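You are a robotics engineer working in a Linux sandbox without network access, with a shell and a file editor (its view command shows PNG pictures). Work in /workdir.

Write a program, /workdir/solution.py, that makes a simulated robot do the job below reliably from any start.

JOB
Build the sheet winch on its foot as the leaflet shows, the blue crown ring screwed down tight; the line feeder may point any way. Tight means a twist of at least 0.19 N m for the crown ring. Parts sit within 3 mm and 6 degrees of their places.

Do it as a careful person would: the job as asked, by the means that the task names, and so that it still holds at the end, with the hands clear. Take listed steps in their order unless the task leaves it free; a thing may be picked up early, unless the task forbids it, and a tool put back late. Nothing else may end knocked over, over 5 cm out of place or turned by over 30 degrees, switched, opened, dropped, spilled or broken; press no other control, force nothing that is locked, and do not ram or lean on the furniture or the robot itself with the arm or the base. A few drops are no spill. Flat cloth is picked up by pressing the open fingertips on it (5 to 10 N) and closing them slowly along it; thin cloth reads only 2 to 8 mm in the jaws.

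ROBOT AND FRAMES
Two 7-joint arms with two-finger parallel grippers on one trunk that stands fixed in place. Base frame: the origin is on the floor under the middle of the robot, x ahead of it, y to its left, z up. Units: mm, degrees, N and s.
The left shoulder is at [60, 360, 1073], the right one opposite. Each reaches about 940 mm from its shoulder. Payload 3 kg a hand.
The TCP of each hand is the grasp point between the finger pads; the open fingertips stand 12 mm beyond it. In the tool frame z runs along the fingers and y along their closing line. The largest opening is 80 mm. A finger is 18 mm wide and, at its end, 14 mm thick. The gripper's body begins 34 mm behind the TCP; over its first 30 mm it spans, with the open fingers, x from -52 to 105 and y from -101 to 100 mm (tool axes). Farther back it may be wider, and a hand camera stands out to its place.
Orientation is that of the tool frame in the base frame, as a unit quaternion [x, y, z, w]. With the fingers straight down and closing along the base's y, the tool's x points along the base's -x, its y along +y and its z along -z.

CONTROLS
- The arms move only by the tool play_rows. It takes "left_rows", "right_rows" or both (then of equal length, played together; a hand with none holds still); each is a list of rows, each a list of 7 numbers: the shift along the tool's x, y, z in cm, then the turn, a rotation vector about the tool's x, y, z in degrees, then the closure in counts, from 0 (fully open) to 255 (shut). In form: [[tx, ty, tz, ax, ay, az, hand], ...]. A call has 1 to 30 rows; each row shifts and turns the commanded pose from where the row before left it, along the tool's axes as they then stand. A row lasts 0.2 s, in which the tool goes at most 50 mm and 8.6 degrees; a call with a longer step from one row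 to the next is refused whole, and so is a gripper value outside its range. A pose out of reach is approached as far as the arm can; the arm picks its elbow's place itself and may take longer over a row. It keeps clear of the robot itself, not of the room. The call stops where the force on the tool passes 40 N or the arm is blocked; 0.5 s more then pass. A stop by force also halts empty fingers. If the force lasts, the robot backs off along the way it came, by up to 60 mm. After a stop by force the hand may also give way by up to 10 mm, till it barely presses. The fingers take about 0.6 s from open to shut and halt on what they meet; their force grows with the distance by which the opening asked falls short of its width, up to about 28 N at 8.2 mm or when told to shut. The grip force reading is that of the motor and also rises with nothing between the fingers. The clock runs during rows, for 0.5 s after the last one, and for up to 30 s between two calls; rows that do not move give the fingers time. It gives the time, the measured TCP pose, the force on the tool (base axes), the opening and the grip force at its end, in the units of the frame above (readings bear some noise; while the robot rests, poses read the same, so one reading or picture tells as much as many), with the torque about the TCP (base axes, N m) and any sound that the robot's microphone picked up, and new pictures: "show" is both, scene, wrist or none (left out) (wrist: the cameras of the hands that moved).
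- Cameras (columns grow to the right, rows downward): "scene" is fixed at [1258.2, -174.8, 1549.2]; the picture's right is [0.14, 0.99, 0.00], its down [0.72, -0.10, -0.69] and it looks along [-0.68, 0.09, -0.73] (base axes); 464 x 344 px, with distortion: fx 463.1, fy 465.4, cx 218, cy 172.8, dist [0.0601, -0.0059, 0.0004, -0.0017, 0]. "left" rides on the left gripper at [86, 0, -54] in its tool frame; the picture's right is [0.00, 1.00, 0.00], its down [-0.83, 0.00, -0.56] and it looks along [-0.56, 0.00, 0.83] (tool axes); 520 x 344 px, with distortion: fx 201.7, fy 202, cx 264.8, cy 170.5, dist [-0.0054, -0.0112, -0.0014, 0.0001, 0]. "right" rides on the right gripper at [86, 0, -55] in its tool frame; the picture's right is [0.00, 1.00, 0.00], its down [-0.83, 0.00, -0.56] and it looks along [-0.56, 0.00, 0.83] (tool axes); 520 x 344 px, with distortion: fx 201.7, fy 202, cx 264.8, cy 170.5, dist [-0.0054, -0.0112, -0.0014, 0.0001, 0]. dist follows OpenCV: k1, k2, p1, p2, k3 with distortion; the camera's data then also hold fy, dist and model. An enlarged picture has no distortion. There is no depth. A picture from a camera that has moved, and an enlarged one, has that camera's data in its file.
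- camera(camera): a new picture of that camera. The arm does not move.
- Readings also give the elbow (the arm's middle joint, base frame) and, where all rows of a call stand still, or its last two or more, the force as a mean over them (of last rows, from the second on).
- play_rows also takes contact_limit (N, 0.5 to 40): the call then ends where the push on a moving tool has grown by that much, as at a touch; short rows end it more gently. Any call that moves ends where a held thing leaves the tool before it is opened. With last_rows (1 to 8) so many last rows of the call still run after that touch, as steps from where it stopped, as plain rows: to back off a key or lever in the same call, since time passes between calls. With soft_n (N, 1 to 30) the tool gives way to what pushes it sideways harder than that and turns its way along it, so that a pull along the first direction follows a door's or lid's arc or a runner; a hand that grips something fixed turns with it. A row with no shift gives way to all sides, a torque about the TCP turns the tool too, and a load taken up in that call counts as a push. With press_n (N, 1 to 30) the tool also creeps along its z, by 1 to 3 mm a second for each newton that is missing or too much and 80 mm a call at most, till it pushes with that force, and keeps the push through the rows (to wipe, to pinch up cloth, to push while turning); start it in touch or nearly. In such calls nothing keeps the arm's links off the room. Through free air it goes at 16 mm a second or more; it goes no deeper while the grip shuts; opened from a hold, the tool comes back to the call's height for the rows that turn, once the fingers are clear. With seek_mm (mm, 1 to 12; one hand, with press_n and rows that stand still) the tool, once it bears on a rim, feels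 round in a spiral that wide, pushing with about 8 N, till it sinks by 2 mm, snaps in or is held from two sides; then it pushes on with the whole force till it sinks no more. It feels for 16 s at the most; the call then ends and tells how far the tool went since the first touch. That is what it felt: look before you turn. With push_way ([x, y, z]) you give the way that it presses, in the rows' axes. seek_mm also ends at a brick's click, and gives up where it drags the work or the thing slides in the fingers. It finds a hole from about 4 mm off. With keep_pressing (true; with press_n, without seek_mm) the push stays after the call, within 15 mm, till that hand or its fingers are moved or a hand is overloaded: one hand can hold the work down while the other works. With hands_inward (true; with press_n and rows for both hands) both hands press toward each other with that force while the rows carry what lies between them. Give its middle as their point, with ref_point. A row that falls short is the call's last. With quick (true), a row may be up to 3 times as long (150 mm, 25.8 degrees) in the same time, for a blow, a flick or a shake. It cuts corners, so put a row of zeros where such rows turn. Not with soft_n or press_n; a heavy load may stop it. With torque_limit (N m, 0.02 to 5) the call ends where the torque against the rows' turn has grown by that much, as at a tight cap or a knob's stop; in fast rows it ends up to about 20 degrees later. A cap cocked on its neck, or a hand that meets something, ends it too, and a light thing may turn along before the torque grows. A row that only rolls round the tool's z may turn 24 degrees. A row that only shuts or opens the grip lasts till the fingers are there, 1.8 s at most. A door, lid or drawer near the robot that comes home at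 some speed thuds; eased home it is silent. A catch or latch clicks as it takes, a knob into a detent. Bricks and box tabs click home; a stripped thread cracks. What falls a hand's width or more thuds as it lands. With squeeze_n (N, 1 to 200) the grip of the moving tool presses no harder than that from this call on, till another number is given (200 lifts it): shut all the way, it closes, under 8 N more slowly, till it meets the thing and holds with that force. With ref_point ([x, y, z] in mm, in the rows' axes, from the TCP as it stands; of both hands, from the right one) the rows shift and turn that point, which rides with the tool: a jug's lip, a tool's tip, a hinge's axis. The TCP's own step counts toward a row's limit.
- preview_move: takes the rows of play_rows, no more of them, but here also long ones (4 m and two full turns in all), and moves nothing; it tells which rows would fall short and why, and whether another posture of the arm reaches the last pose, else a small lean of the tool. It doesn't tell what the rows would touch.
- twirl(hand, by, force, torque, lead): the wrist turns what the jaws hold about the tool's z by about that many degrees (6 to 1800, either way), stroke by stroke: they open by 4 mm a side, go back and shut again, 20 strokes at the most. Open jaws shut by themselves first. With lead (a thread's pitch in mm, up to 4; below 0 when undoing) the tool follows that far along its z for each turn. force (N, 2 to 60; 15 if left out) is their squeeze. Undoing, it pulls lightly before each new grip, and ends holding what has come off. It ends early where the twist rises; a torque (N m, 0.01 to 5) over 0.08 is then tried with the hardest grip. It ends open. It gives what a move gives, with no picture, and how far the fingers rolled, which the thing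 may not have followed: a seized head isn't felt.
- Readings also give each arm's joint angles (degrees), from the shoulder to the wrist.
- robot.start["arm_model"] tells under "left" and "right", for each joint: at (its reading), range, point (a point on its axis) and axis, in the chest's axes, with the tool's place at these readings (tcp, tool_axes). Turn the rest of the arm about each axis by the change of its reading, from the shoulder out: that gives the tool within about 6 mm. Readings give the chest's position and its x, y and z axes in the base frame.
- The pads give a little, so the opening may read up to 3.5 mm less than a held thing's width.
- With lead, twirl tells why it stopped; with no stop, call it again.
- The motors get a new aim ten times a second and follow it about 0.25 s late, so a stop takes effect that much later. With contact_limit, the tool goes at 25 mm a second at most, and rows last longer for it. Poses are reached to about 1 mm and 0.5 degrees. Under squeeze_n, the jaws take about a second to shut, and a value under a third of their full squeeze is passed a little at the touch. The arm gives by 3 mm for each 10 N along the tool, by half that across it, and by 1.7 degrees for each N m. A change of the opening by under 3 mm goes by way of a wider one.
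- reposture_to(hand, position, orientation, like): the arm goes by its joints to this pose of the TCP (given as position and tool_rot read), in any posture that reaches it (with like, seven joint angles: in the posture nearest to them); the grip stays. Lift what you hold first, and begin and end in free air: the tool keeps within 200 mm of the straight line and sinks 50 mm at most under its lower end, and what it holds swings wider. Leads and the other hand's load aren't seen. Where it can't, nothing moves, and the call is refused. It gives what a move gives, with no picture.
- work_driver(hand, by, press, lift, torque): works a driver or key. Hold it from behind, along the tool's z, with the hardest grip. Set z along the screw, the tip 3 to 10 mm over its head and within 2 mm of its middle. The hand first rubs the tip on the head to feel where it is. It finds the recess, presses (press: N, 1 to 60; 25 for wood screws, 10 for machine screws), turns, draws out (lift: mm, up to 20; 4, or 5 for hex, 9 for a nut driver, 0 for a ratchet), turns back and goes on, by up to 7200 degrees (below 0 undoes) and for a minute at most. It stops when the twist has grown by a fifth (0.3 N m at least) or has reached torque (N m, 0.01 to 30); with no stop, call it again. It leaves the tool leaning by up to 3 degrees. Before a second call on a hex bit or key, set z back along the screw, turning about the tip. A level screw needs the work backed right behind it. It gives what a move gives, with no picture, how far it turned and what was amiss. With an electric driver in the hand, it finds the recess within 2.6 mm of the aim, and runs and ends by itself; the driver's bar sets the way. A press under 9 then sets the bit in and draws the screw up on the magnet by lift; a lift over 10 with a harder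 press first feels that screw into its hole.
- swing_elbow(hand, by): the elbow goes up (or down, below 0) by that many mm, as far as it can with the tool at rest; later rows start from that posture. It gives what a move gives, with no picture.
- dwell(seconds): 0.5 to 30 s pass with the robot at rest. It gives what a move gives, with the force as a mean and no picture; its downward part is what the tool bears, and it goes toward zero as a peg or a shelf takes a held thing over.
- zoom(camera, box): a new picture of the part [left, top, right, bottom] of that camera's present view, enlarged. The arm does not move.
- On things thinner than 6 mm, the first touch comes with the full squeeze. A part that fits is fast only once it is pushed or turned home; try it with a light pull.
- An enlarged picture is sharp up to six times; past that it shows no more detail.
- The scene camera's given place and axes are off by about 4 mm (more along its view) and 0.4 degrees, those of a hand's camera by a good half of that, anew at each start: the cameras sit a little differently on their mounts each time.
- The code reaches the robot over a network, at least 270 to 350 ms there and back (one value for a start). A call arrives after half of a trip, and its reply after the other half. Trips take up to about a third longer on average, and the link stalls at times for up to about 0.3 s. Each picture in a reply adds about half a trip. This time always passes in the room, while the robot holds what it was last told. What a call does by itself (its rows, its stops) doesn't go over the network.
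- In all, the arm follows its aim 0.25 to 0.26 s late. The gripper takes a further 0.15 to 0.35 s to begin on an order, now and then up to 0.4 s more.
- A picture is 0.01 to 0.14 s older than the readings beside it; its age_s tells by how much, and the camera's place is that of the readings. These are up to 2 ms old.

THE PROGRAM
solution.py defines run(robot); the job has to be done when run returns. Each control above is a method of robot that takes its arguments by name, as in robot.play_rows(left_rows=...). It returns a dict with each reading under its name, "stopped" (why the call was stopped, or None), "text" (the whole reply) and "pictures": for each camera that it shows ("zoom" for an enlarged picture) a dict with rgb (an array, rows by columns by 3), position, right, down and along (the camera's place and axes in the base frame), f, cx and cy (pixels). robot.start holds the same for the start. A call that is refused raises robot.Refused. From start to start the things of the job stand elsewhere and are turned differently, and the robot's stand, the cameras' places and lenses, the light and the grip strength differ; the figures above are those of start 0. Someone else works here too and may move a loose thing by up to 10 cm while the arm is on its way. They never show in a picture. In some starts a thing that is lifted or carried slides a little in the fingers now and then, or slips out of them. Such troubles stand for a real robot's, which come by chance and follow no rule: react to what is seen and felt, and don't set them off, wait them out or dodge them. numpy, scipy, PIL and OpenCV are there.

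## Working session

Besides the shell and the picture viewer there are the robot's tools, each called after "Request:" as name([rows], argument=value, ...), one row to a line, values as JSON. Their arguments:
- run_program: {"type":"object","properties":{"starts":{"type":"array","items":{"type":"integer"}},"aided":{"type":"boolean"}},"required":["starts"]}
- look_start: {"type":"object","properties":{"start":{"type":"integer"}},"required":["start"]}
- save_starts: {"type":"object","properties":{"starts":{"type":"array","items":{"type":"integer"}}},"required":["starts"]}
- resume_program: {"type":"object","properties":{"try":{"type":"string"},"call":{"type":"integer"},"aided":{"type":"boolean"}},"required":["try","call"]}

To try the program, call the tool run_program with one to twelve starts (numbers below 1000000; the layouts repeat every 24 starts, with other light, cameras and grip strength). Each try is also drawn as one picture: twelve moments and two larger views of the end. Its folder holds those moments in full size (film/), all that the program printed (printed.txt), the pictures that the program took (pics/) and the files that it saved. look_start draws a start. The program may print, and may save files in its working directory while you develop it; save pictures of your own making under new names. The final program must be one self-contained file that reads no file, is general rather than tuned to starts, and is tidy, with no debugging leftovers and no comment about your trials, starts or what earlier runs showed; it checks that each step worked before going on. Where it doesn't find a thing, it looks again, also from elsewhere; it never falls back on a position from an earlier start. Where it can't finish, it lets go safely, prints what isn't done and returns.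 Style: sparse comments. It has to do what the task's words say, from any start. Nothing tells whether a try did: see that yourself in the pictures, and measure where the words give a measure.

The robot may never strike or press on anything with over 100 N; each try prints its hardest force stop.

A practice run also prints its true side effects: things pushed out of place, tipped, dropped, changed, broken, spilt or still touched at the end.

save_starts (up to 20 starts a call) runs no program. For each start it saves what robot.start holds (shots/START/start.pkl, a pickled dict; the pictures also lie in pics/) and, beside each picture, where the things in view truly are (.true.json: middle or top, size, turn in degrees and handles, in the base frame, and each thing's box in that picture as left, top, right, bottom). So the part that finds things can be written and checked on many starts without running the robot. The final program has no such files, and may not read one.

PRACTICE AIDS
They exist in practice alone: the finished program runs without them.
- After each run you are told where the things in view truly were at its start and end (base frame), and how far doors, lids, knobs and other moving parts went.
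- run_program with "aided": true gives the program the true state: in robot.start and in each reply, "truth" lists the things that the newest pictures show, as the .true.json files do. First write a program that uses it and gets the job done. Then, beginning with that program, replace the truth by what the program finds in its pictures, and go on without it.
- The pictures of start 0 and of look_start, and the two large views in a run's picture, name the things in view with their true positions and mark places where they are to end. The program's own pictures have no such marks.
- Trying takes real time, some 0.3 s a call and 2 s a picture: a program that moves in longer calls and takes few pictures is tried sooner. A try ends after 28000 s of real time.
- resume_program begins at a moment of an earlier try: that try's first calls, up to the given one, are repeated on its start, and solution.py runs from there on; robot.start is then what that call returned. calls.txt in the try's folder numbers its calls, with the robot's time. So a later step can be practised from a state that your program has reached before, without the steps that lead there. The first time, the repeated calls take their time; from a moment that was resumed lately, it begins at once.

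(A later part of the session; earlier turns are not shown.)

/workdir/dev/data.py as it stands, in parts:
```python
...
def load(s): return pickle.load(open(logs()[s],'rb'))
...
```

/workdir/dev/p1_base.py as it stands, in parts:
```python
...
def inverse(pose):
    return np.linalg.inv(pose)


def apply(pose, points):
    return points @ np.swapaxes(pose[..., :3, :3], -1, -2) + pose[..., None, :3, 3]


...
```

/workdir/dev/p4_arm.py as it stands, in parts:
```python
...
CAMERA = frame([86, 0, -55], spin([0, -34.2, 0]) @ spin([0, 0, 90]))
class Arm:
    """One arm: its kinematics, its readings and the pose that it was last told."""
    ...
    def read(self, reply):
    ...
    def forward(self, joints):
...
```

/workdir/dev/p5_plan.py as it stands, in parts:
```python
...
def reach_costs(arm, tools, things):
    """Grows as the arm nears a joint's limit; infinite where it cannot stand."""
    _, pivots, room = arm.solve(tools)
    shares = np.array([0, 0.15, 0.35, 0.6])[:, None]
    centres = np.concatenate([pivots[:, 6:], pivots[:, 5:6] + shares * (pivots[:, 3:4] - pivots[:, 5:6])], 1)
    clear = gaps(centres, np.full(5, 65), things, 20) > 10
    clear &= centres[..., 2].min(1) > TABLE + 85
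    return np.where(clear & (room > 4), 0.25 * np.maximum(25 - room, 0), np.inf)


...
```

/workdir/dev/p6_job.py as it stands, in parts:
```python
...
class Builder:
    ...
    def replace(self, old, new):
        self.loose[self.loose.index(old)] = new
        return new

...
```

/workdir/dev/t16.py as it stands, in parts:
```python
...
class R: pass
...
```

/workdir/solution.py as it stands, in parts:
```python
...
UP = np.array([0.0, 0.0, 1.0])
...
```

```bash
cd /workdir; cat > dev/t17.py <<'E'
exec(open('/workdir/dev/t16.py').read().split("print(CAMERA")[0])
r=R(); r.start=load(4)['start']; a=Arm(r,'right'); T,p,_=a.forward(a.joints[None]); print(apply(inverse(T[0]),p[0]), a.limits)
E
python dev/t17.py
python - <<'E'
s=open('/workdir/dev/p5_plan.py').read()
s=s.replace("np.concatenate([pivots[:, 6:], pivots[:, 5:6] + shares","np.concatenate([apply(tools, -235 * UP[None]), pivots[:, 5:6] + shares").replace("np.full(5, 65), things, 20) > 10","np.full(5, 60), things, 20) > 8")
open('/workdir/dev/p5_plan.py','w').write(s)
E
(python dev/t16.py 0 2 3 4 5 6 9 > tmp/o1 2>&1 & python dev/t16.py 10 11 13 15 16 17 19 > tmp/o2 2>&1; wait); cat tmp/o1 tmp/o2
```

```text
[[ 566.81  -84.31   26.45]
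 [ 566.81  -84.31   26.45]
 [ 549.29  -82.71 -289.06]
 [ 467.78  -70.48 -284.43]
 [  87.01  -13.22 -207.  ]
 [  87.01  -13.22 -207.  ]
 [  -0.      0.   -100.  ]] [[-164.  -99. -164.    6. -164.  -33. -209.]
 [ 164.   99.  164.  174.  164.  179.  119.]]
0 pin r3+14 t10|pin r1+14 t10|gea r1+18 t10|gea r1+17 t10|rin r2+10 t10 d65|cag r2+10 t10 d53|spa r1+9 t10 d35|cag r1+9 t10 d21|dru l6+2 t50|jaw r3+1 t-15|fee r16+3 t-30|sha r1+7 t10|rin r1+1 t0 11s
2 pin r2+14 t10|pin r11+14 t10|gea r1+18 t10|gea r1+17 t10|rin r1+10 t10 d65|cag r1+10 t10 d53|spa r1+9 t10 d35|cag r1+9 t10 d21|dru l6+2 t50|jaw r4+1 t20|fee l3+6 t10|sha r1+7 t10|rin r3+1 t-15 17s
3 pin l8+14 t20|pin r2+14 t10|gea l1+18 t10|gea l2+17 t10|rin r1+10 t10 d65|cag l2+10 t10 d53|spa r1+9 t10 d35|cag r1+9 t10 d21|dru l6+2 t50|jaw r3+1 t-15|fee l3+6 t10|sha r1+7 t10|rin r4+1 t20 16s
4 pin l1+14 t10|pin r1+14 t10|gea r1+18 t10|gea r1+17 t10|rin r2+10 t10 d65|cag r1+10 t10 d53|spa r1+9 t10 d35|cag r1+9 t10 d21|dru l6+2 t50|jaw r3+1 t-15|fee l4+6 t-20|sha r1+7 t10|rin r5+1 t30 12s
5 pin r3+14 t10|pin l2+16 t10|gea l4+20 t30|gea l1+19 t10|rin l1+11 t10 d65|cag l1+11 t10 d53|spa l3+11 t-15 d33|cag l1+10 t10 d21|dru r5+3 t50|jaw r3+1 t-15|line feeder NONE[0, 0]@[623. -21.]|sha r1+8 t10|rin r1+1 t0 10s
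6 pin l2+14 t10|pin l1+14 t10|gea r1+18 t10|gea l1+17 t10|rin l13+11 t20 d63|cag l2+10 t10 d53|spa l1+9 t10 d35|cag r1+9 t10 d21|dru l6+2 t50|jaw r3+1 t-15|fee l19+6 t50|sha l1+7 t10|rin r5+1 t30 10s
9 pin l1+14 t10|pin r5+14 t10|gea r1+18 t10|gea l2+17 t10|rin r2+10 t10 d65|cag r2+10 t10 d53|spa r1+9 t10 d35|cag r1+9 t10 d21|dru l6+2 t50|jaw r4+1 t20|line feeder NONE[0, 0]@[674. -42.]|sha r1+7 t10|rin r1+1 t0 10s
10 pin r2+14 t10|pin l1+16 t10|gea r1+17 t10|gea l1+19 t10|rin l4+12 t20 d63|cag l2+11 t10 d53|spa l7+11 t40|cag l1+10 t10 d21|dru r6+3 t50|jaw r3+1 t-15|fee r2+7 t0|sha r1+8 t10|rin r1+1 t0 12s
11 pin l1+14 t10|pin r2+14 t10|gea l1+18 t10|gea r1+17 t10|rin r1+10 t10 d65|cag r3+11 t-15 d51|spa r8+9 t10 d35|cag r1+9 t10 d21|dru l6+2 t50|jaw r2+1 t20|fee l2+6 t10|sha r1+7 t10|rin r3+1 t-15 15s
13 pin l1+14 t10|pin r2+14 t10|gea r1+18 t10|gea l1+17 t10|rin r2+10 t10 d65|cag r2+10 t10 d53|spa r1+9 t10 d35|cag r1+9 t10 d21|dru l6+2 t50|jaw r3+1 t-15|fee r11+6 t-10|sha r1+7 t10|rin r5+1 t30 15s
15 pin r1+14 t10|pin r4+14 t20|gea r2+17 t10|gea l1+19 t10|rin l2+11 t10 d65|cag l2+11 t10 d53|spa l5+11 t30 d31|cag l1+10 t10 d21|dru r6+3 t50|jaw r3+1 t-15|line feeder NONE[0, 0]@[824.  40.]|sha r1+8 t10|rin r1+1 t0 10s
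16 pin l2+14 t10|pin l4+14 t10|gea r1+18 t10|gea l1+17 t10|rin r1+10 t10 d65|cag r1+10 t10 d53|spa l2+9 t10 d35|cag r1+9 t10 d21|dru l6+2 t50|jaw r6+1 t30|fee r8+3 t-20|sha r1+7 t10|rin r1+1 t0 13s
17 pin l11+14 t20|pin l7+13 t20|gea r1+18 t10|gea r1+17 t10|rin l2+10 t10 d65|cag r1+10 t10 d53|spa l2+9 t10 d35|cag r1+9 t10 d21|dru l5+2 t50|tailing jaw NONE[0, 0]@[854. -38.]|fee r12+3 t-20|sha r1+7 t10|rin r5+1 t30 11s
19 pin l1+14 t10|gear pin NONE[6, 6]@[317. 168.]|gea r1+18 t10|gear NONE[6, 6]@[441. 301.]|rin l2+10 t10 d65|cag l1+10 t10 d53|spa l1+9 t10 d35|cag l2+9 t10 d21|dru l6+2 t50|jaw l3+1 t-15|line feeder NONE[0, 0]@[651. 152.]|sha l1+7 t10|rin r5+1 t20 10s
```

```bash
cd /workdir && ls && ls dev && cat dev/build.sh && wc -l dev/p*.py && cat dev/p1_base.py dev/p2_shapes.py
```

```text
dev
pics
runs
shots
solution.py
start0
tmp
__pycache__
build.sh
collect.py
data.py
lib0.py
lib1.py
mont.py
p1_base.py
p2_shapes.py
p3_vision.py
p4_arm.py
p5_plan.py
p6_job.py
t1.py
t10.py
t11.py
t12.py
t13.py
t14.py
t15.py
t16.py
t17.py
t2.py
t3.py
t4.py
t5.py
t6.py
t7.py
t8.py
t9.py
vt.py
#!/bin/bash
# build.sh [debug]: concatenates the sources into solution.py
cd /workdir; cat dev/p1_base.py dev/p2_shapes.py dev/p3_vision.py dev/p4_arm.py dev/p5_plan.py dev/p6_job.py > solution.py
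[ -n "$1" ] && cat dev/debug.py >> solution.py
python -c "import ast;ast.parse(open('solution.py').read())"; wc -l solution.py
   73 dev/p1_base.py
  164 dev/p2_shapes.py
  278 dev/p3_vision.py
  144 dev/p4_arm.py
  137 dev/p5_plan.py
  308 dev/p6_job.py
 1104 total
"""Builds the sheet winch on its foot, in the leaflet's order, and screws the crown ring tight."""
from dataclasses import dataclass, field
from functools import lru_cache

import cv2
import numpy as np
from scipy.spatial.transform import Rotation

DOWN = np.diag([-1.0, 1.0, -1.0])
UP = np.array([0.0, 0.0, 1.0])


class Trouble(Exception):
    """A step did not work."""


# ---------------------------------------------------------------- frames

def frame(position=(0, 0, 0), axes=np.eye(3)):
    position, axes = np.asarray(position, float), np.asarray(axes, float)
    out = np.zeros(np.broadcast_shapes(position.shape[:-1], axes.shape[:-2]) + (4, 4))
    out[..., :3, :3], out[..., :3, 3], out[..., 3, 3] = axes, position, 1
    return out


def spin(vector):
    """Rotation matrices of rotation vectors in degrees."""
    vector = np.asarray(vector, float)
    return Rotation.from_rotvec(vector.reshape(-1, 3), degrees=True).as_matrix().reshape(vector.shape + (3,))


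def turn(axis, degrees):
    return frame(axes=spin(np.multiply.outer(degrees, np.eye(3)["xyz".index(axis)])))


def rotation_vector(axes):
    return Rotation.from_matrix(axes).as_rotvec(degrees=True)


def inverse(pose):
    return np.linalg.inv(pose)


def apply(pose, points):
    return points @ np.swapaxes(pose[..., :3, :3], -1, -2) + pose[..., None, :3, 3]


def shifted(pose, by):
    return frame(by) @ pose


def norm(vectors):
    return np.linalg.norm(vectors, axis=-1)


def unit(vectors):
    return vectors / np.maximum(norm(vectors), 1e-9)[..., None]


def grid(*axes):
    return np.stack(np.meshgrid(*axes, indexing="ij"), -1).reshape(-1, len(axes)).astype(float)


def tool_pose(position, angles):
    """Angles: yaw about the vertical, lean of the closing line, tilt about it (camera side up)."""
    angles = np.asarray(angles, float)
    axes = Rotation.from_euler("ZXY", angles.reshape(-1, 3) * [-1, 1, 1], degrees=True).as_matrix()
    return frame(position, DOWN @ axes.reshape(angles.shape + (3,)))


def slant(pose):
    """Angle of a frame's z axis from the vertical."""
    return np.degrees(np.arccos(np.clip(pose[..., 2, 2], -1, 1)))


# ---------------------------------------------------------------- shapes

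def beyond(*gaps):
    """Signed distance from a solid, given the gaps to its pairs of faces."""
    return np.sqrt(sum(np.maximum(gap, 0) ** 2 for gap in gaps)) + np.minimum(np.maximum.reduce(gaps), 0)


def circle(radius, z, x=0, y=0, count=25):
    angles = np.linspace(0, 2 * np.pi, count)
    return np.c_[x + radius * np.cos(angles), y + radius * np.sin(angles), np.full(count, z)]


def strokes(line, weight):
    """Rows of middle, direction and weight for the pieces of a polyline."""
    return np.c_[(line[1:] + line[:-1]) / 2, unit(np.diff(line, axis=0)), np.full(len(line) - 1, weight)]


def straight(start, end, weight):
    return strokes(np.linspace(start, end, int(np.clip(norm(end - start) / 3, 3, 24))), weight)


@dataclass
class Tube:
    inner: float
    outer: float
    low: float
    high: float
    x: float = 0
    y: float = 0

    def distance(self, points):
        radius = np.hypot(points[..., 0] - self.x, points[..., 1] - self.y)
        across = np.maximum(radius - self.outer, self.inner - radius) if self.inner else radius - self.outer
        return beyond(across, np.maximum(self.low - points[..., 2], points[..., 2] - self.high))

    def edges(self, eye):
        near, far = (self.high, self.low) if eye[2] > self.low else (self.low, self.high)
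        centre, out = np.array([self.x, self.y, 0]), []
        for radius in filter(None, (self.inner, self.outer)):
            rim = circle(radius, 0, self.x, self.y, int(np.clip(2.4 * radius, 25, 65)))
            out += [strokes(rim + near * UP, 1), strokes(rim + far * UP, FAINT)]
        way = (eye - centre)[:2]
        if norm(way) > self.outer:
            for angle in np.arctan2(way[1], way[0]) + np.arccos(self.outer / norm(way)) * np.array([-1, 1]):
                side = centre + self.outer * np.array([np.cos(angle), np.sin(angle), 0])
                out.append(straight(side + near * UP, side + far * UP, FAINT))
        return np.vstack(out)


class Box:
    def __init__(self, xs, ys, zs, pose=np.eye(4)):
        spans = np.array([xs, ys, zs], float)
        self.half = np.ptp(spans, axis=1) / 2
        self.pose = pose @ frame(spans.mean(1))
        self.seen_from = {}

    def distance(self, points):
        return beyond(*np.moveaxis(np.abs((points - self.pose[:3, 3]) @ self.pose[:3, :3]) - self.half, -1, 0))

    def edges(self, eye):
        up = np.sign((eye - self.pose[:3, 3]) @ self.pose[:3, 2] + self.half[2])
        if up not in self.seen_from:
            signs = grid([-1, 1], [-1, 1], [-1, 1])
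            corners = apply(self.pose, signs * self.half)
            self.seen_from[up] = np.vstack([
                straight(corners[i], corners[j], 1 if signs[i, 2] == signs[j, 2] == up else FAINT)
                for i in range(8) for j in range(i) if np.sum(signs[i] != signs[j]) == 1])
        return self.seen_from[up]

    def balls(self, radius):
        """Rows of centre and radius for balls that fill the box."""
        spans = [np.linspace(-h, h, int(np.ceil(1.3 * h / radius)) + 1) for h in np.maximum(self.half - radius, 0)]
        centres = apply(self.pose, grid(*spans))
        return np.c_[centres, np.full(len(centres), radius)]


@dataclass(eq=False)
class Kind:
    """A shape, with z up from its underside.

    `colours` bounds the log ratios red/green, blue/green and own/surrounding brightness at the points `face`.
    `bulk` holds solids that are in the way but show no sure edges.
    """
    name: str
    solids: list
    radius: float = 0
    height: float = 0
    face: np.ndarray = None
    colours: list = None
    bulk: list = field(default_factory=list)

    def distance(self, points):
        return np.minimum.reduce([solid.distance(points) for solid in self.solids + self.bulk])

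    def edges(self, eye):
        return np.vstack([solid.edges(eye) for solid in self.solids])


@dataclass(eq=False)
class Thing:
    kind: Kind
    pose: np.ndarray
    match: float = 0

    @property
    def place(self):
        return self.pose[:3, 3]

    def rim(self):
        """Points on all its edges."""
        return apply(self.pose, self.kind.edges(9000 * UP)[:, :3])

    def distance(self, points, limit):
        """Signed distance of points, cut off at `limit`."""
        local = (points - self.place) @ self.pose[:3, :3]
        near = np.maximum(np.abs(local[..., 0]), np.abs(local[..., 1])) < self.kind.radius + limit
        near &= local[..., 2] < self.kind.height + limit
        out = np.full(near.shape, float(limit))
        if near.any():
            out[near] = np.minimum(self.kind.distance(local[near]), limit)
        return out


def hand_boxes(opening):
    """Boxes of the gripper in the tool frame, each with the radius of its corners."""
    boxes = [(Box((-19, 19), (-101, 101), (-105, -34)), 13), (Box((-52, -19), (-17, 17), (-82, -45)), 8),
             (Box((79, 103), (-12, 12), (-80, -52)), 6), (Box((30, 80), (-6, 6), (-100, -70)), 6),
             (Box((-46, 46), (-46, 46), (-200, -106)), 30)]
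    for sign in (-1, 1):
        for width, thickness, span, radius in ((9, 14, (-5, 12), 3), (10, 20, (-15, -3), 5), (11, 26, (-36, -13), 7)):
            boxes.append((Box((-width, width), sign * (opening / 2 + np.array([0, thickness])), span), radius))
    return boxes


TABLE = 725.0
FAINT = 0.3
GREY, ANY, ORANGE = [(-0.13, 0.12), (-0.14, 0.13)], [(-9, 9)], [(0.05, 0.55), (-1.1, -0.25)]
PIN = Kind("gear pin", [Tube(0, 4.5, 0, 27)], 5, 27, circle(2, 27), [(-0.08, 0.08), (-0.07, 0.1)] + ANY)
GEAR = Kind("gear", [Tube(5.6, 18.5, 0, 14)], 19, 14, circle(11, 14), ORANGE + ANY)
THRUST = Kind("thrust ring", [Tube(13.4, 25, 0, 8)], 25, 8, circle(19, 8), GREY + [(0.15, 9)])
CAGE = Kind("roller cage", [Tube(14, 19.2, 0, 22)], 20, 22, circle(16.5, 22), GREY + [(-9, 0.1)])
SPACER = Kind("bearing spacer", [Tube(13.5, 18.5, 0, 10)], 18.5, 10, circle(16, 10), [(0.5, 9)] + ANY + ANY)
DRUM = Kind("drum", [Tube(0, 62, 0, 27), Tube(20.3, 28.1, 44, 80)], 63, 80, circle(24, 80), GREY + ANY,
            [Tube(0, 50, 20, 35), Tube(0, 38, 20, 42)])
JAW = Kind("tailing jaw", [Tube(13.6, 38, 0, 18), Tube(13.6, 21.7, 18, 26.7)], 38, 27, circle(30, 18), GREY + [(-9, 0)])
FEEDER = Kind("line feeder", [Tube(13.5, 21, 0, 8), Box((20, 46.8), (-6.2, 6.2), (3, 8)),
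                              Box((41.5, 46.8), (-6.2, 6.2), (-22, 3))], 47, 8, circle(17, 8), GREY + ANY)
FEEDER_RING = Kind("feeder ring", FEEDER.solids[:1], 21, 8, FEEDER.face, FEEDER.colours)
SHAFT = Kind("drive shaft", [Tube(0, 7, 0, 126), Tube(0, 10.2, 126, 140)], 10.5, 140, circle(8.5, 140), GREY + ANY)
CROWN = Kind("crown ring", [Tube(13.5, 23.1, 0, 18)], 24, 18, circle(18, 18), [(-9, -0.2), (0.1, 9)] + ANY)
FOOT = Kind("foot", [Box((-94.5, 94.5), (-84.4, 84.4), (0, 10.5)), Tube(0, 61.7, 11.5, 22), Tube(0, 13, 41, 147),
                     Tube(8.1, 11.9, 147, 148.2), *[Tube(0, 6.2, 21.9, 22, x) for x in (-37, 37)]],
            95, 148, circle(52, 22), ORANGE + ANY,
            [Tube(0, 16, 22, 41), *[Tube(0, 9, 0, 18, x, y) for x, y in grid([-81, 81], [-70, 70])]])
BLOCK = Kind("parts block", [Box((-110, 110), (-28, 28), (0, 19)), Tube(0, 20.8, 19, 40.5, 70.5), Tube(0, 11, 40.5, 46.5, 70.5),
                             *[Tube(0, 5.6, 18.9, 19, x) for x in (-85, -40)]], 110, 47, circle(20, 19, -15), ORANGE + ANY)
PUMP = Kind("pump housing", [Tube(0, 61.5, 0, 5), Tube(0, 34, 5, 21), Tube(7.7, 10.5, 21, 55.5)], 85, 56, circle(42, 5), GREY + ANY,
            [Tube(70, 84, 0, 22)])
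LEAN = frame([0, -2, 1]) @ turn("x", 60.6)
LEAFLET = Kind("leaflet", [Box((-210, 210), (0, 300), (-3, 0), LEAN)], 900, 1500, apply(LEAN, grid(np.arange(-195, 200, 15), [20, 45], [0])),
               [(-0.05, 0.15), (-0.3, 0)] + ANY,
               [Box((-210, 800), (0, 300), (-100, -2), LEAN), Box((-900, 900), (240, 500), (0, 1500))])
```

```bash
cd /workdir && cat dev/p3_vision.py
```

```text
# ---------------------------------------------------------------- pictures

CONTRASTS = np.array([[0.5, 0.7, 0.4], [6, -6, 0], [1, 1, -2]])


def edge_field(rgb, sigma):
    """Colour gradient at twice its angle, scaled so that any clean edge peaks near 1."""
    tone = cv2.GaussianBlur(cv2.transform(np.log(rgb.astype(np.float32) + 20), CONTRASTS), (0, 0), sigma)
    gx, gy = (cv2.Sobel(tone, -1, dx, 1 - dx, scale=sigma / 8) for dx in (1, 0))
    xx, yy, xy = (np.einsum("ijk,ijk->ij", a, b) for a, b in ((gx, gx), (gy, gy), (gx, gy)))
    peak = cv2.dilate(xx + yy, np.ones((2 * round(1.5 * sigma) + 1,) * 2)) + 0.06 ** 2
    return np.dstack([(xx - yy) / peak, 2 * xy / peak])


def edge_pattern(ways):
    """What the edge field holds on edges that run these ways."""
    x, y = unit(ways).T
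    return np.c_[y * y - x * x, -2 * x * y].astype(np.float32)


def sample(image, pixels):
    return cv2.remap(image, pixels.astype(np.float32), None, cv2.INTER_LINEAR, borderMode=cv2.BORDER_REFLECT)


def hidden(points, eye, things):
    steps = np.cumsum(np.linspace(1.2, 10, 44))
    rays = points[:, None] + steps[:, None] * unit(eye - points)[:, None]
    return np.any([thing.distance(rays, 1).min(1) < -0.15 for thing in things], axis=0)


class Picture:
    def __init__(self, data, arm):
        self.arm, self.rgb = arm, data["rgb"]
        self.given = frame(data["position"], np.c_[data["right"], data["down"], data["along"]])
        self.lens = np.array([[data["f"], 0, data["cx"]], [0, data["f"], data["cy"]], [0, 0, 1]])
        self.tool = arm.pose
        self.hand = Thing(Kind("hand", [box for box, _ in hand_boxes(arm.opening)[5:]], 101, 12), arm.pose)
        self.fields = {}

    @property
    def pose(self):
        return self.given @ self.arm.mount_error

    def pixels(self, local):
        return self.lens[:2, 2] + self.lens[0, 0] * local[..., :2] / np.maximum(local[..., 2:], 1)

    def project(self, points):
        return self.pixels(apply(inverse(self.pose), points))

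    def covers(self, points):
        pixels = self.project(points)
        return np.all((pixels > 3) & (pixels < np.array(self.rgb.shape[1::-1]) - 4), axis=-1)

    def field(self, blur):
        level = int(np.clip(round(np.log2(max(blur, 0.1)) + 1), 0, 5))
        if level not in self.fields:
            self.fields[level] = (cv2.GaussianBlur(self.field(0), (0, 0), 2.0 ** (level - 1)) if level
                                  else edge_field(self.rgb, 1.2))
        return self.fields[level]


class Outline:
    """The edges of a thing that a picture should show."""

    def __init__(self, picture, thing, others=()):
        self.picture = picture
        eye = picture.pose[:3, 3]
        edges = thing.kind.edges(apply(inverse(thing.pose), eye[None])[0])
        edges = edges[picture.covers(apply(thing.pose, edges[:, :3]))]
        edges = edges[~hidden(apply(thing.pose, edges[:, :3]), eye, [thing, picture.hand, *others])]
        self.points, self.weight = edges[:, :3], edges[:, 6].sum()
        ends = [picture.project(apply(thing.pose, self.points + share * edges[:, 3:6])) for share in (0, 1)]
        self.pattern = edge_pattern(ends[1] - ends[0]) * edges[:, 6:].astype(np.float32)
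        self.scale = picture.lens[0, 0] / norm(thing.place - eye)

    def score(self, poses, blur=0, mounts=None):
        camera = self.picture.pose if mounts is None else self.picture.given @ mounts
        local = apply((inverse(camera) @ poses).astype(np.float32), self.points.astype(np.float32))
        seen = sample(self.picture.field(blur * self.scale), self.picture.pixels(local))
        return seen.reshape(len(seen), -1) @ self.pattern.ravel()


def outlines(pictures, thing, others=()):
    rim = thing.rim()
    lines = [Outline(picture, thing, others) for picture in pictures if picture.covers(rim).sum() > 8]
    return [line for line in lines if line.weight > 8]


def climb(score, spread, blur, rounds, count):
    """Cross-entropy search round zero for the highest score(values, blur); the blur shrinks as it goes."""
    random = np.random.default_rng(0)
    free = np.flatnonzero(spread)
    mean, cover = np.zeros(len(free)), np.diag(np.square(spread, dtype=float)[free])
    values = np.zeros((count, len(spread)))
    for width in np.geomspace(blur, 0.1, rounds):
        values[:, free] = random.multivariate_normal(mean, cover, count)
        values[0, free] = mean
        best = values[np.argsort(-score(values, width))[:count // 8]][:, free]
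        cover = 0.3 * cover + 0.7 * (best - mean).T @ (best - mean) / len(best)
        mean = best.mean(0)
    values[0, free] = mean
    return values[0]


def nudge(values):
    return frame(values[..., :3], spin(values[..., 3:6]))


def refine(thing, pictures, spread, others=(), about=None, rounds=10):
    """Fits a thing's edges, shifting and turning it in the frame `about` by some `spread` (mm, degrees)."""
    about = frame(thing.place) if about is None else about
    lines = outlines(pictures, thing, others)
    if not lines:
        return Thing(thing.kind, thing.pose)
    weight, start = sum(line.weight for line in lines), inverse(about) @ thing.pose
    spread = np.array(spread, float)

    def score(values, blur):
        poses = about @ nudge(values) @ start
        return (sum(line.score(poses, blur) for line in lines) / weight
                - 0.001 * np.sum((values / np.maximum(spread, 1e-6)) ** 2, 1))

    values = climb(score, spread, 0.6 * spread[:3].max(), rounds, 40 * np.count_nonzero(spread))
    pose = about @ nudge(values) @ start
    return Thing(thing.kind, pose, float(sum(line.score(pose[None])[0] for line in lines) / weight))


def calibrate(arm, foot, pictures):
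    """Fits the camera's place on its mount and the foot's place together."""
    spread = np.array([2.5, 2.5, 2.5, 0.3, 0.3, 0.3, 3, 3, 0, 0, 0, 2])
    for share in (1, 0.3):
        lines = outlines(pictures, foot)
        weight, mount = sum(line.weight for line in lines), arm.mount_error
        before = np.r_[mount[:3, 3], rotation_vector(mount[:3, :3])]

        def score(values, blur):
            poses, mounts = foot.pose @ nudge(values[:, 6:]), nudge(before + values[:, :6])
            return (sum(line.score(poses, blur, mounts) for line in lines) / weight
                    - 0.001 * np.sum(((before + values[:, :6]) / spread[:6]) ** 2, 1))

        values = climb(score, share * spread, 2.5 * share, 20, 300)
        arm.mount_error = nudge(before + values[:6])
        foot = Thing(foot.kind, foot.pose @ nudge(values[6:]), float(score(values[None], 0)[0]))
    return foot


def off_colour(thing, pictures, others=()):
    """How far the colour of a thing's face lies outside the bounds of its kind."""
    face = apply(thing.pose, thing.kind.face)
    around = np.vstack([circle(min(thing.kind.radius, 90) + gap, TABLE, *thing.place[:2]) for gap in (12, 25, 40)])
    found = []
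    for picture in pictures:
        shown = picture.covers(face)
        if shown.sum() > 8:
            shown &= ~hidden(face + UP, picture.pose[:3, 3], [picture.hand, *others])
        if shown.sum() > 8:
            own, table = (np.median(np.log(sample(picture.rgb, picture.project(points)[None])[0] + 10.0), axis=0)
                          for points in (face[shown], around))
            found.append([own[0] - own[1], own[2] - own[1], (own - table).mean()])
    if not found:
        return 1.0
    colour = np.median(found, axis=0)
    return float(np.abs(colour - np.clip(colour, *np.transpose(thing.kind.colours))) @ [1, 1, 0.4])


def clashes(thing, others):
    """Whether a thing would take up the room of another."""
    rim = thing.rim()
    rim = np.vstack([rim, (rim + rim.mean(0)) / 2])
    return any(norm((thing.place - other.place)[:2]) < 11 or np.mean(other.distance(rim, 1) < -1.5) > 0.1
               for other in others)


class Overhead:
    """The edges in several views, laid over each other on level planes with cells of 2 mm."""

    def __init__(self, pictures, centre, half):
        self.pictures, self.corner, self.size = pictures, np.array(centre[:2]) - half, half
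        self.views, self.planes = {}, {}
        for picture in pictures:
            ground = inverse(picture.pose) @ frame([*self.corner - 0.5, TABLE])
            warp = picture.lens @ ground[:3, [0, 1, 3]]
            layers = np.dstack([picture.rgb, np.pad(np.full(np.array(picture.rgb.shape[:2]) - 6, 1, np.uint8), 3)])
            layers = cv2.warpPerspective(layers, warp, (2 * half, 2 * half), borderMode=cv2.BORDER_REPLICATE,
                                         flags=cv2.INTER_LINEAR | cv2.WARP_INVERSE_MAP)
            left, top, width, height = cv2.boundingRect(layers[..., 3].copy())
            if min(width, height) > 8:
                window = np.s_[top:top + height, left:left + width]
                field = np.zeros((2 * half, 2 * half, 3), np.float32)
                field[window] = np.dstack([edge_field(layers[window][..., :3], 1.0), np.ones((height, width))])
                field[window] *= layers[window][..., 3:]
                eye = tuple(picture.pose[:3, 3].round())
                self.views[eye] = self.views.get(eye, 0) + cv2.resize(field, (half, half), interpolation=cv2.INTER_AREA)
        for field in self.views.values():
            field /= np.maximum(field[..., 2:], 1)

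    def plane(self, z):
        z = 3 * round(z / 3)
        if z not in self.planes:
            total = np.zeros((self.size, self.size, 3), np.float32)
            for eye, field in self.views.items():
                scale = (eye[2] - TABLE) / (eye[2] - z)
                warp = np.c_[scale * np.eye(2), (1 - scale) * (eye[:2] - self.corner) / 2]
                total += cv2.warpAffine(field, warp, total.shape[:2], flags=cv2.INTER_LINEAR | cv2.WARP_INVERSE_MAP)
            self.planes[z] = [total[..., i] / (total[..., 2] + 0.5) for i in (0, 1)]
        return self.planes[z]

    def search(self, kind, rests, count):
        """The best places for a kind of thing that lies in one of these poses, shifted along the table."""
        best, which = np.zeros((self.size, self.size), np.float32), np.zeros((self.size, self.size), int)
        for index, rest in enumerate(rests):
            edges = kind.edges(apply(inverse(rest), 9000 * UP[None])[0])
            points = apply(rest, edges[:, :3])
            keep = np.flatnonzero((edges[:, 6] == 1) & (points[:, 2] < TABLE + 150))
            keep = keep[~hidden(points[keep], 9000 * UP, [Thing(kind, rest)])]
            keep = keep[::1 + len(keep) // 70]
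            total = np.zeros_like(best)
            for point, pattern in zip(points[keep], edge_pattern(edges[keep, 3:6] @ rest[:2, :3].T)):
                shift = np.round(point[1::-1] / 2).astype(int)
                source, target = (tuple(slice(max(s, 0), max(self.size + min(s, 0), 0)) for s in way) for way in (shift, -shift))
                for plane, share in zip(self.plane(point[2]), pattern):
                    cv2.scaleAdd(plane[source], float(share / len(keep)), total[target], total[target])
            which[total > best] = index
            best = np.maximum(best, total)
        peaks = np.argwhere((best == cv2.dilate(best, np.ones((9, 9)))) & (best > 0.03))
        peaks = peaks[np.argsort(-best[tuple(peaks.T)])[:count]]
        return [Thing(kind, shifted(rests[which[row, column]], [*self.corner + 2 * np.array([column, row]), 0]),
                      float(best[row, column])) for row, column in peaks]

    def find(self, kind, rests, count, others, plausible):
        """Up to `count` things of a kind, the surest first."""
        fits = []
        for guess in self.search(FEEDER_RING if kind is FEEDER else kind, rests, 80):
            if plausible(guess) and not clashes(guess, others) and off_colour(guess, self.pictures, others) < 0.12:
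                fits.append(fit_feeder(guess, self.pictures, others, 6) if kind is FEEDER else
                            refine(guess, self.pictures, [2, 2, 0, 0, 0, float(kind.radius > 90)], others, rounds=6))
            if len(fits) == count + 3:
                break
        found = []
        for fit in sorted(fits, key=lambda fit: 2 * off_colour(fit, self.pictures, others) - fit.match):
            if len(found) < count and fit.match > 0.22 and not clashes(fit, found):
                found.append(fit)
        return found


def standing(yaws=(0,), z=TABLE):
    return frame([0, 0, z]) @ turn("z", np.array(yaws, float))


def ring_rests():
    """Poses of the feeder's ring, level or tipped, at the heights where it may lie."""
    tips = [[0, 0, 0]] + [[tip * np.cos(way), tip * np.sin(way), 0] for tip, count in ((20, 8), (36, 12))
                          for way in np.arange(count) * 2 * np.pi / count]
    return [frame([0, 0, TABLE + z], spin(tip)) @ frame(-8 * UP) for tip in tips for z in range(8, 50, 6)
            if z > 5 + 0.33 * norm(np.array(tip))]


def fit_feeder(ring, pictures, others, rounds=10):
    """Finds the arm and the leg that belong to a ring, either way up."""
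    ring = refine(Thing(FEEDER_RING, ring.pose), pictures, [2, 2, 3, 7, 7, 0], others, rounds=rounds)
    fits = []
    for face in (np.eye(4), frame(8 * UP) @ turn("x", 180.0)):
        poses = ring.pose @ turn("z", np.arange(0, 360, 6.0)) @ face
        bar = Kind("bar", FEEDER.solids[1:2], 47, 8)
        scores = np.zeros(len(poses))
        for first in range(0, len(poses), 5):
            for line in outlines(pictures, Thing(bar, poses[first + 2]), [ring]):
                scores[first:first + 5] += line.score(poses[first:first + 5], 1)
        fits.append(refine(Thing(FEEDER, poses[scores.argmax()]), pictures, [1, 1, 1, 3, 3, 4], others, rounds=rounds))
    return max(fits, key=lambda fit: fit.match - 0.01 * min(abs(hover_gap(fit, others)), 10))


def hover_gap(feeder, others):
    """Gap between the feeder's outer end and what lies under it."""
    end = apply(feeder.pose, grid([42, 46], [-6, 6], [-22, 8]))
    return min(end[:, 2].min() - TABLE, *(other.distance(end, 30).min() for other in others))
```

```bash
cd /workdir && cat dev/p4_arm.py dev/p5_plan.py
```

```text
# ---------------------------------------------------------------- arms

CAMERA = frame([86, 0, -55], spin([0, -34.2, 0]) @ spin([0, 0, 90]))


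class Arm:
    """One arm: its kinematics, its readings and the pose that it was last told."""

    def __init__(self, robot, side):
        self.robot, self.side = robot, side
        self.sign = 1 if side == "right" else -1
        start = robot.start
        model = start["arm_model"][side]
        chest = frame(start["chest position"], np.transpose(start["chest axes"]))
        self.zero = np.array(model["at"])
        self.limits = np.array(model["range"]).T
        self.pivots = apply(chest, np.array(model["point"]))
        self.axes = np.array(model["axis"]) @ chest[:3, :3].T
        self.zero_tool = chest @ frame(model["tcp"], np.transpose(model["tool_axes"]))
        self.shoulder = self.pivots[0]
        self.closure = 0
        self.mount_error = np.eye(4)
        self.lens = start["pictures"][side]
        self.foot = self.held = None
        self.read(start)
        self.aim = self.pose

    def read(self, reply):
        side = self.side
        self.reply = reply
        self.pose = frame(reply[side + "_position"], Rotation.from_quat(reply[side + "_tool_rot"]).as_matrix())
        self.force = np.array(reply.get(side + "_mean force", reply[side + "_wrist_force"]))
        self.opening = reply[side + "_opening"]
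        self.joints = np.array(reply[side + "_joint angles"])
        return reply

    def angles(self, poses):
        """Yaw, lean and tilt, with the yaw wound into the wrist's range."""
        angles = Rotation.from_matrix(DOWN @ poses[..., :3, :3]).as_euler("ZXY", degrees=True) * [-1, 1, 1]
        low = 70 * self.sign - 180
        angles[..., 0] = (angles[..., 0] - low) % 360 + low
        return angles

    def forward(self, joints):
        pose = np.tile(np.eye(4), (len(joints), 1, 1))
        pivots, axes = [], []
        for i, (pivot, axis) in enumerate(zip(self.pivots, self.axes)):
            pivots.append(pose[:, :3, :3] @ pivot + pose[:, :3, 3])
            axes.append(pose[:, :3, :3] @ axis)
            rotation = spin(np.outer(joints[:, i] - self.zero[i], axis))
            pose = pose @ frame(pivot - rotation @ pivot, rotation)
        return pose @ self.zero_tool, np.stack(pivots, 1), np.stack(axes, 1)

    def solve(self, poses):
        """Elbow-up joint angles, the joints' places, and the degrees left to the nearest limit."""
        way = poses[:, :3, 3] - self.shoulder
        bearing = self.sign * np.degrees(np.arctan2(way[:, 1], way[:, 0]))
        joints = np.tile([0.0, 20, 0, 100, 0, 60, 0], (len(poses), 1))
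        joints[:, 0] = 0.6 * bearing
        joints[:, 2] = 0.4 * bearing
        joints[:, 6] = bearing - self.sign * self.angles(poses)[:, 0]
        for _ in range(14):
            at, pivots, axes = self.forward(joints)
            error = np.c_[(poses[:, :3, 3] - at[:, :3, 3]) / 300,
                          np.radians(rotation_vector(poses[:, :3, :3] @ at[:, :3, :3].transpose(0, 2, 1)))]
            rates = np.concatenate([np.cross(axes, at[:, None, :3, 3] - pivots) / 300, axes], 2)
            square = rates.transpose(0, 2, 1) @ rates + 0.002 * np.eye(6)
            step = np.degrees(rates @ np.linalg.solve(square, error[..., None]))[..., 0]
            joints = np.clip(joints + step / np.maximum(1, np.abs(step).max(1, keepdims=True) / 25), *self.limits)
        room = np.minimum(joints - self.limits[0], self.limits[1] - joints)
        room[:, 3] = np.minimum(joints[:, 3] - 30, room[:, 3])
        return joints, pivots, np.where(norm(error) < 0.01, room.min(1), -90)

    def play(self, poses, **options):
        """Runs the tool through these poses. Returns why it stopped, or None."""
        for first in range(0, len(poses), 30):
            rows = []
            for pose in poses[first:first + 30]:
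                step = inverse(self.aim) @ pose
                rows.append([*(step[:3, 3] / 10).tolist(), *rotation_vector(step[:3, :3]).tolist(), self.closure])
                self.aim = pose
            reply = self.read(self.robot.play_rows(**{self.side + "_rows": rows}, **options))
            if reply["stopped"] or "press_n" in options or "soft_n" in options:
                self.aim = self.pose
            if reply["stopped"]:
                return reply["stopped"]
        return None

    def spaced(self, corners, step, ease=True):
        """Rows' poses along these corners, at most `step` mm apart."""
        corners = np.array(corners)
        values = np.c_[corners[:, :3, 3], self.angles(corners)]
        legs = np.diff(values, axis=0)
        ends = np.r_[0, np.cumsum(np.maximum(norm(legs[:, :3]) / step, np.abs(legs[:, 3:]).sum(1) / 8) + 1e-6)]
        count = int(np.ceil(ends[-1])) + (2 if ease and ends[-1] > 1 else 0)
        weights = np.minimum(1, np.minimum(np.arange(count) + 1, count - np.arange(count)) / (3 if ease else 1))
        places = np.cumsum(weights) / weights.sum() * ends[-1]
        values = np.stack([np.interp(places, ends, column) for column in values.T], 1)
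        return tool_pose(values[:, :3], values[:, 3:])

    def move(self, pose, step=40, **options):
        return self.play(self.spaced([self.aim, pose], step, ease=step > 10), **options)

    def set_opening(self, width):
        self.closure = int(np.clip(round(255 * (1 - width / 80)), 0, 255))

    def fingers(self, width, **options):
        self.set_opening(width)
        return self.play([self.aim] * 2, **options)

    def go(self, pose):
        """A move through free air."""
        if norm(pose[:3, 3] - self.aim[:3, 3]) > 0.5 or norm(self.angles(pose) - self.angles(self.aim)) > 0.5:
            self.expect(self.move(pose))
        if norm(pose[:3, 3] - self.pose[:3, 3]) > 10:
            self.aim = self.pose
            raise Trouble(f"the {self.side} arm fell short")

    def expect(self, stopped):
        if stopped:
            raise Trouble(f"the {self.side} arm stopped: {stopped}")

    def creep(self, pose, limit):
        """A short, guarded move that makes up for the arm's present lag."""
        lag = self.aim @ inverse(self.pose)
        lag = frame(self.aim[:3, 3] - self.pose[:3, 3] + pose[:3, 3], lag[:3, :3] @ pose[:3, :3])
        return self.move(lag, 4.5, contact_limit=limit)

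    def picture(self, box):
        reply = self.robot.zoom(camera=self.side, box=[int(round(value)) for value in box])
        return Picture(reply["pictures"]["zoom"], self)

    def look(self, points, margin=20):
        """An enlarged picture round these points."""
        local = apply(inverse(self.pose @ CAMERA), points)
        depth = np.maximum(local[:, 2:], 30)
        pixels = [self.lens["cx"], self.lens["cy"]] + self.lens["f"] * local[:, :2] / depth
        size = np.array(self.lens["rgb"].shape[1::-1])
        span = np.ptp(pixels, axis=0) + 2 * margin * self.lens["f"] / depth.mean()
        span = size * np.clip(max(*span / size, 0.2 * self.lens["f"] / depth.mean()), 0.18, 1)
        low = np.clip((pixels.max(0) + pixels.min(0) - span) / 2, 0, size - span)
        return self.picture([*low, *low + span])


# ---------------------------------------------------------------- planning

@dataclass(eq=False)
class Grip:
    tool: np.ndarray
    width: float
    cost: float

    @property
    def opening(self):
        return self.width + 10


def pinch(tilt, floor, ahead=0):
    """Tool pose with the pads on the z axis and the fingers' lowest corner at the height `floor`."""
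    cos, sin = np.cos(np.radians(tilt)), np.sin(np.radians(tilt))
    return tool_pose([7 * sin + ahead * cos, 0, floor + 12 * cos + 9 * abs(sin)], [0, 0, tilt])


def round_grips(width, floor, tilts=(-15, 0, 10, 20, 30, 40), ahead=0):
    return [Grip(pinch(tilt, floor, ahead), width, 0.08 * abs(tilt - 5)) for tilt in tilts]


def feeder_grips():
    over = frame(8 * UP) @ turn("x", 180.0)
    grips = []
    for tilt in range(-50, 51, 10):
        cost = 0.08 * abs(tilt)
        for side in (0.0, 180.0):
            for face in (np.eye(4), over):
                grips += [Grip(face @ turn("z", side + spun) @ pinch(tilt, 2), 42, cost + abs(spun) / 30)
                          for spun in (-36, -18, 0, 18, 36)]
            grips += [Grip(face @ frame([x, 0, 0]) @ turn("z", side) @ pinch(tilt, floor), 12.4, cost + 5)
                      for face, x, floor in ((np.eye(4), 37, -2), (over, 38, 2), (over, 43, 14))]
    return grips


GRIPS = {PIN: round_grips(10, 12.5, ahead=2), GEAR: round_grips(37, 2.5, ahead=2), THRUST: round_grips(50, 2),
         CAGE: round_grips(39.5, 6), SPACER: round_grips(37, 2), JAW: round_grips(44, 19.5),
         DRUM: round_grips(56.5, 56, (0, 15, 30, 40, 50)), SHAFT: round_grips(21, 128),
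         CROWN: round_grips(47.5, 4), FEEDER: feeder_grips()}
SPINS = turn("z", np.arange(0, 360, 12.0))


@lru_cache
def hand_balls(opening):
    return np.vstack([box.balls(radius) + [0, 0, 0, 2 * (i < 5)] for i, (box, radius) in enumerate(hand_boxes(opening))])


def gaps(centres, radii, things, limit):
    """For each row of balls, the least gap to these things, cut off at `limit`."""
    least = np.full(len(centres), float(limit))
    for thing in things:
        least = np.minimum(least, (thing.distance(centres, limit + radii.max()) - radii).min(1))
    return least


def hand_gaps(tools, opening, things, limit):
    balls = hand_balls(round(opening))
    return gaps(apply(tools, balls[:, :3]), balls[:, 3], things, limit)


def raised(poses, height):
    return shifted(poses, np.maximum(height - poses[..., 2, 3], 0)[..., None] * UP)


def reach_costs(arm, tools, things):
    """Grows as the arm nears a joint's limit; infinite where it cannot stand."""
    _, pivots, room = arm.solve(tools)
    shares = np.array([0, 0.15, 0.35, 0.6])[:, None]
    centres = np.concatenate([apply(tools, -235 * UP[None]), pivots[:, 5:6] + shares * (pivots[:, 3:4] - pivots[:, 5:6])], 1)
    clear = gaps(centres, np.full(5, 60), things, 20) > 8
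    clear &= centres[..., 2].min(1) > TABLE + 85
    return np.where(clear & (room > 4), 0.25 * np.maximum(25 - room, 0), np.inf)


def stand_costs(arm, tools, openings, things):
    """Costs of tool poses that the hand comes down into and rises out of."""
    costs = np.where(tools[:, 2, 2] < -0.4, 0.0, np.inf)
    for opening in np.unique(openings):
        rows = np.flatnonzero((openings == opening) & np.isfinite(costs))
        balls = hand_balls(round(opening))
        lowest = (apply(tools[rows], balls[:, :3])[..., 2] - balls[:, 3]).min(1)
        gap = hand_gaps(tools[rows], opening, things, 12)
        costs[rows] = np.where((gap > 1.2) & (lowest > TABLE + 1), 0.8 * (12 - gap) + 12 / np.maximum(gap, 1), np.inf)
    for poses in (tools, raised(tools, 990)):
        rows = np.flatnonzero(np.isfinite(costs))
        if len(rows):
            costs[rows] += reach_costs(arm, poses[rows], things)
    return costs


@dataclass
class Goal:
    """Where a part is to go: its poses, any of which will do, and how far above them its guide begins."""
    poses: np.ndarray
    entry: float = 0
    post: Thing = None

    def drop(self, grip):
        """How far above its seat the part must be let go, for the hand to stay clear of the post."""
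        if self.post is None:
            return 0
        drops = np.arange(self.entry, -2, -2).clip(0)
        clear = hand_gaps(shifted(self.poses[0] @ grip.tool, drops[:, None] * UP), grip.opening, [self.post], 9) > 2.5
        return drops[np.cumprod(clear).sum() - 1]


def best_poses(arm, poses, grips, things, lifts=0):
    """For each grip, the cost and the index of the best of these poses of the part."""
    tools = shifted(poses[:, None] @ np.array([grip.tool for grip in grips]), np.multiply.outer(lifts, UP))
    openings = np.tile([grip.opening for grip in grips], len(poses))
    costs = stand_costs(arm, tools.reshape(-1, 4, 4), openings, things).reshape(len(poses), -1)
    costs += 0.01 * np.abs(arm.angles(tools.reshape(-1, 4, 4))[:, 0] - arm.angles(arm.aim)[0]).reshape(costs.shape)
    return costs.min(0), costs.argmin(0)


def picks(arm, part, things, shunned):
    """The grips by which the arm can take a part, each with its cost."""
    poses = part.pose[None] if part.kind is FEEDER else part.pose @ SPINS
    grips = GRIPS[part.kind]
    costs, best = best_poses(arm, poses, grips, things)
    found = []
    for grip, cost, pose in zip(grips, costs, poses[best]):
        if np.isfinite(cost) and hand_gaps((pose @ grip.tool)[None], grip.opening, [Thing(part.kind, pose)], 5)[0] > 2:
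            cost += 10 * sum(side == arm.side and np.abs(tool - pose @ grip.tool)[:3, :3].max() < 0.4 for side, tool in shunned)
            found.append((cost + grip.cost, grip, Thing(part.kind, pose)))
    return found


def places(arm, kind, goal, grips, things):
    """For each grip, the cost of the best way to bring the part to its goal, and the part's pose there."""
    drops = np.array([goal.drop(grip) for grip in grips], float)
    costs, best = best_poses(arm, goal.poses, grips, things, drops)
    return costs + drops * (0.25 if kind is DRUM else 0.02), goal.poses[best]
```

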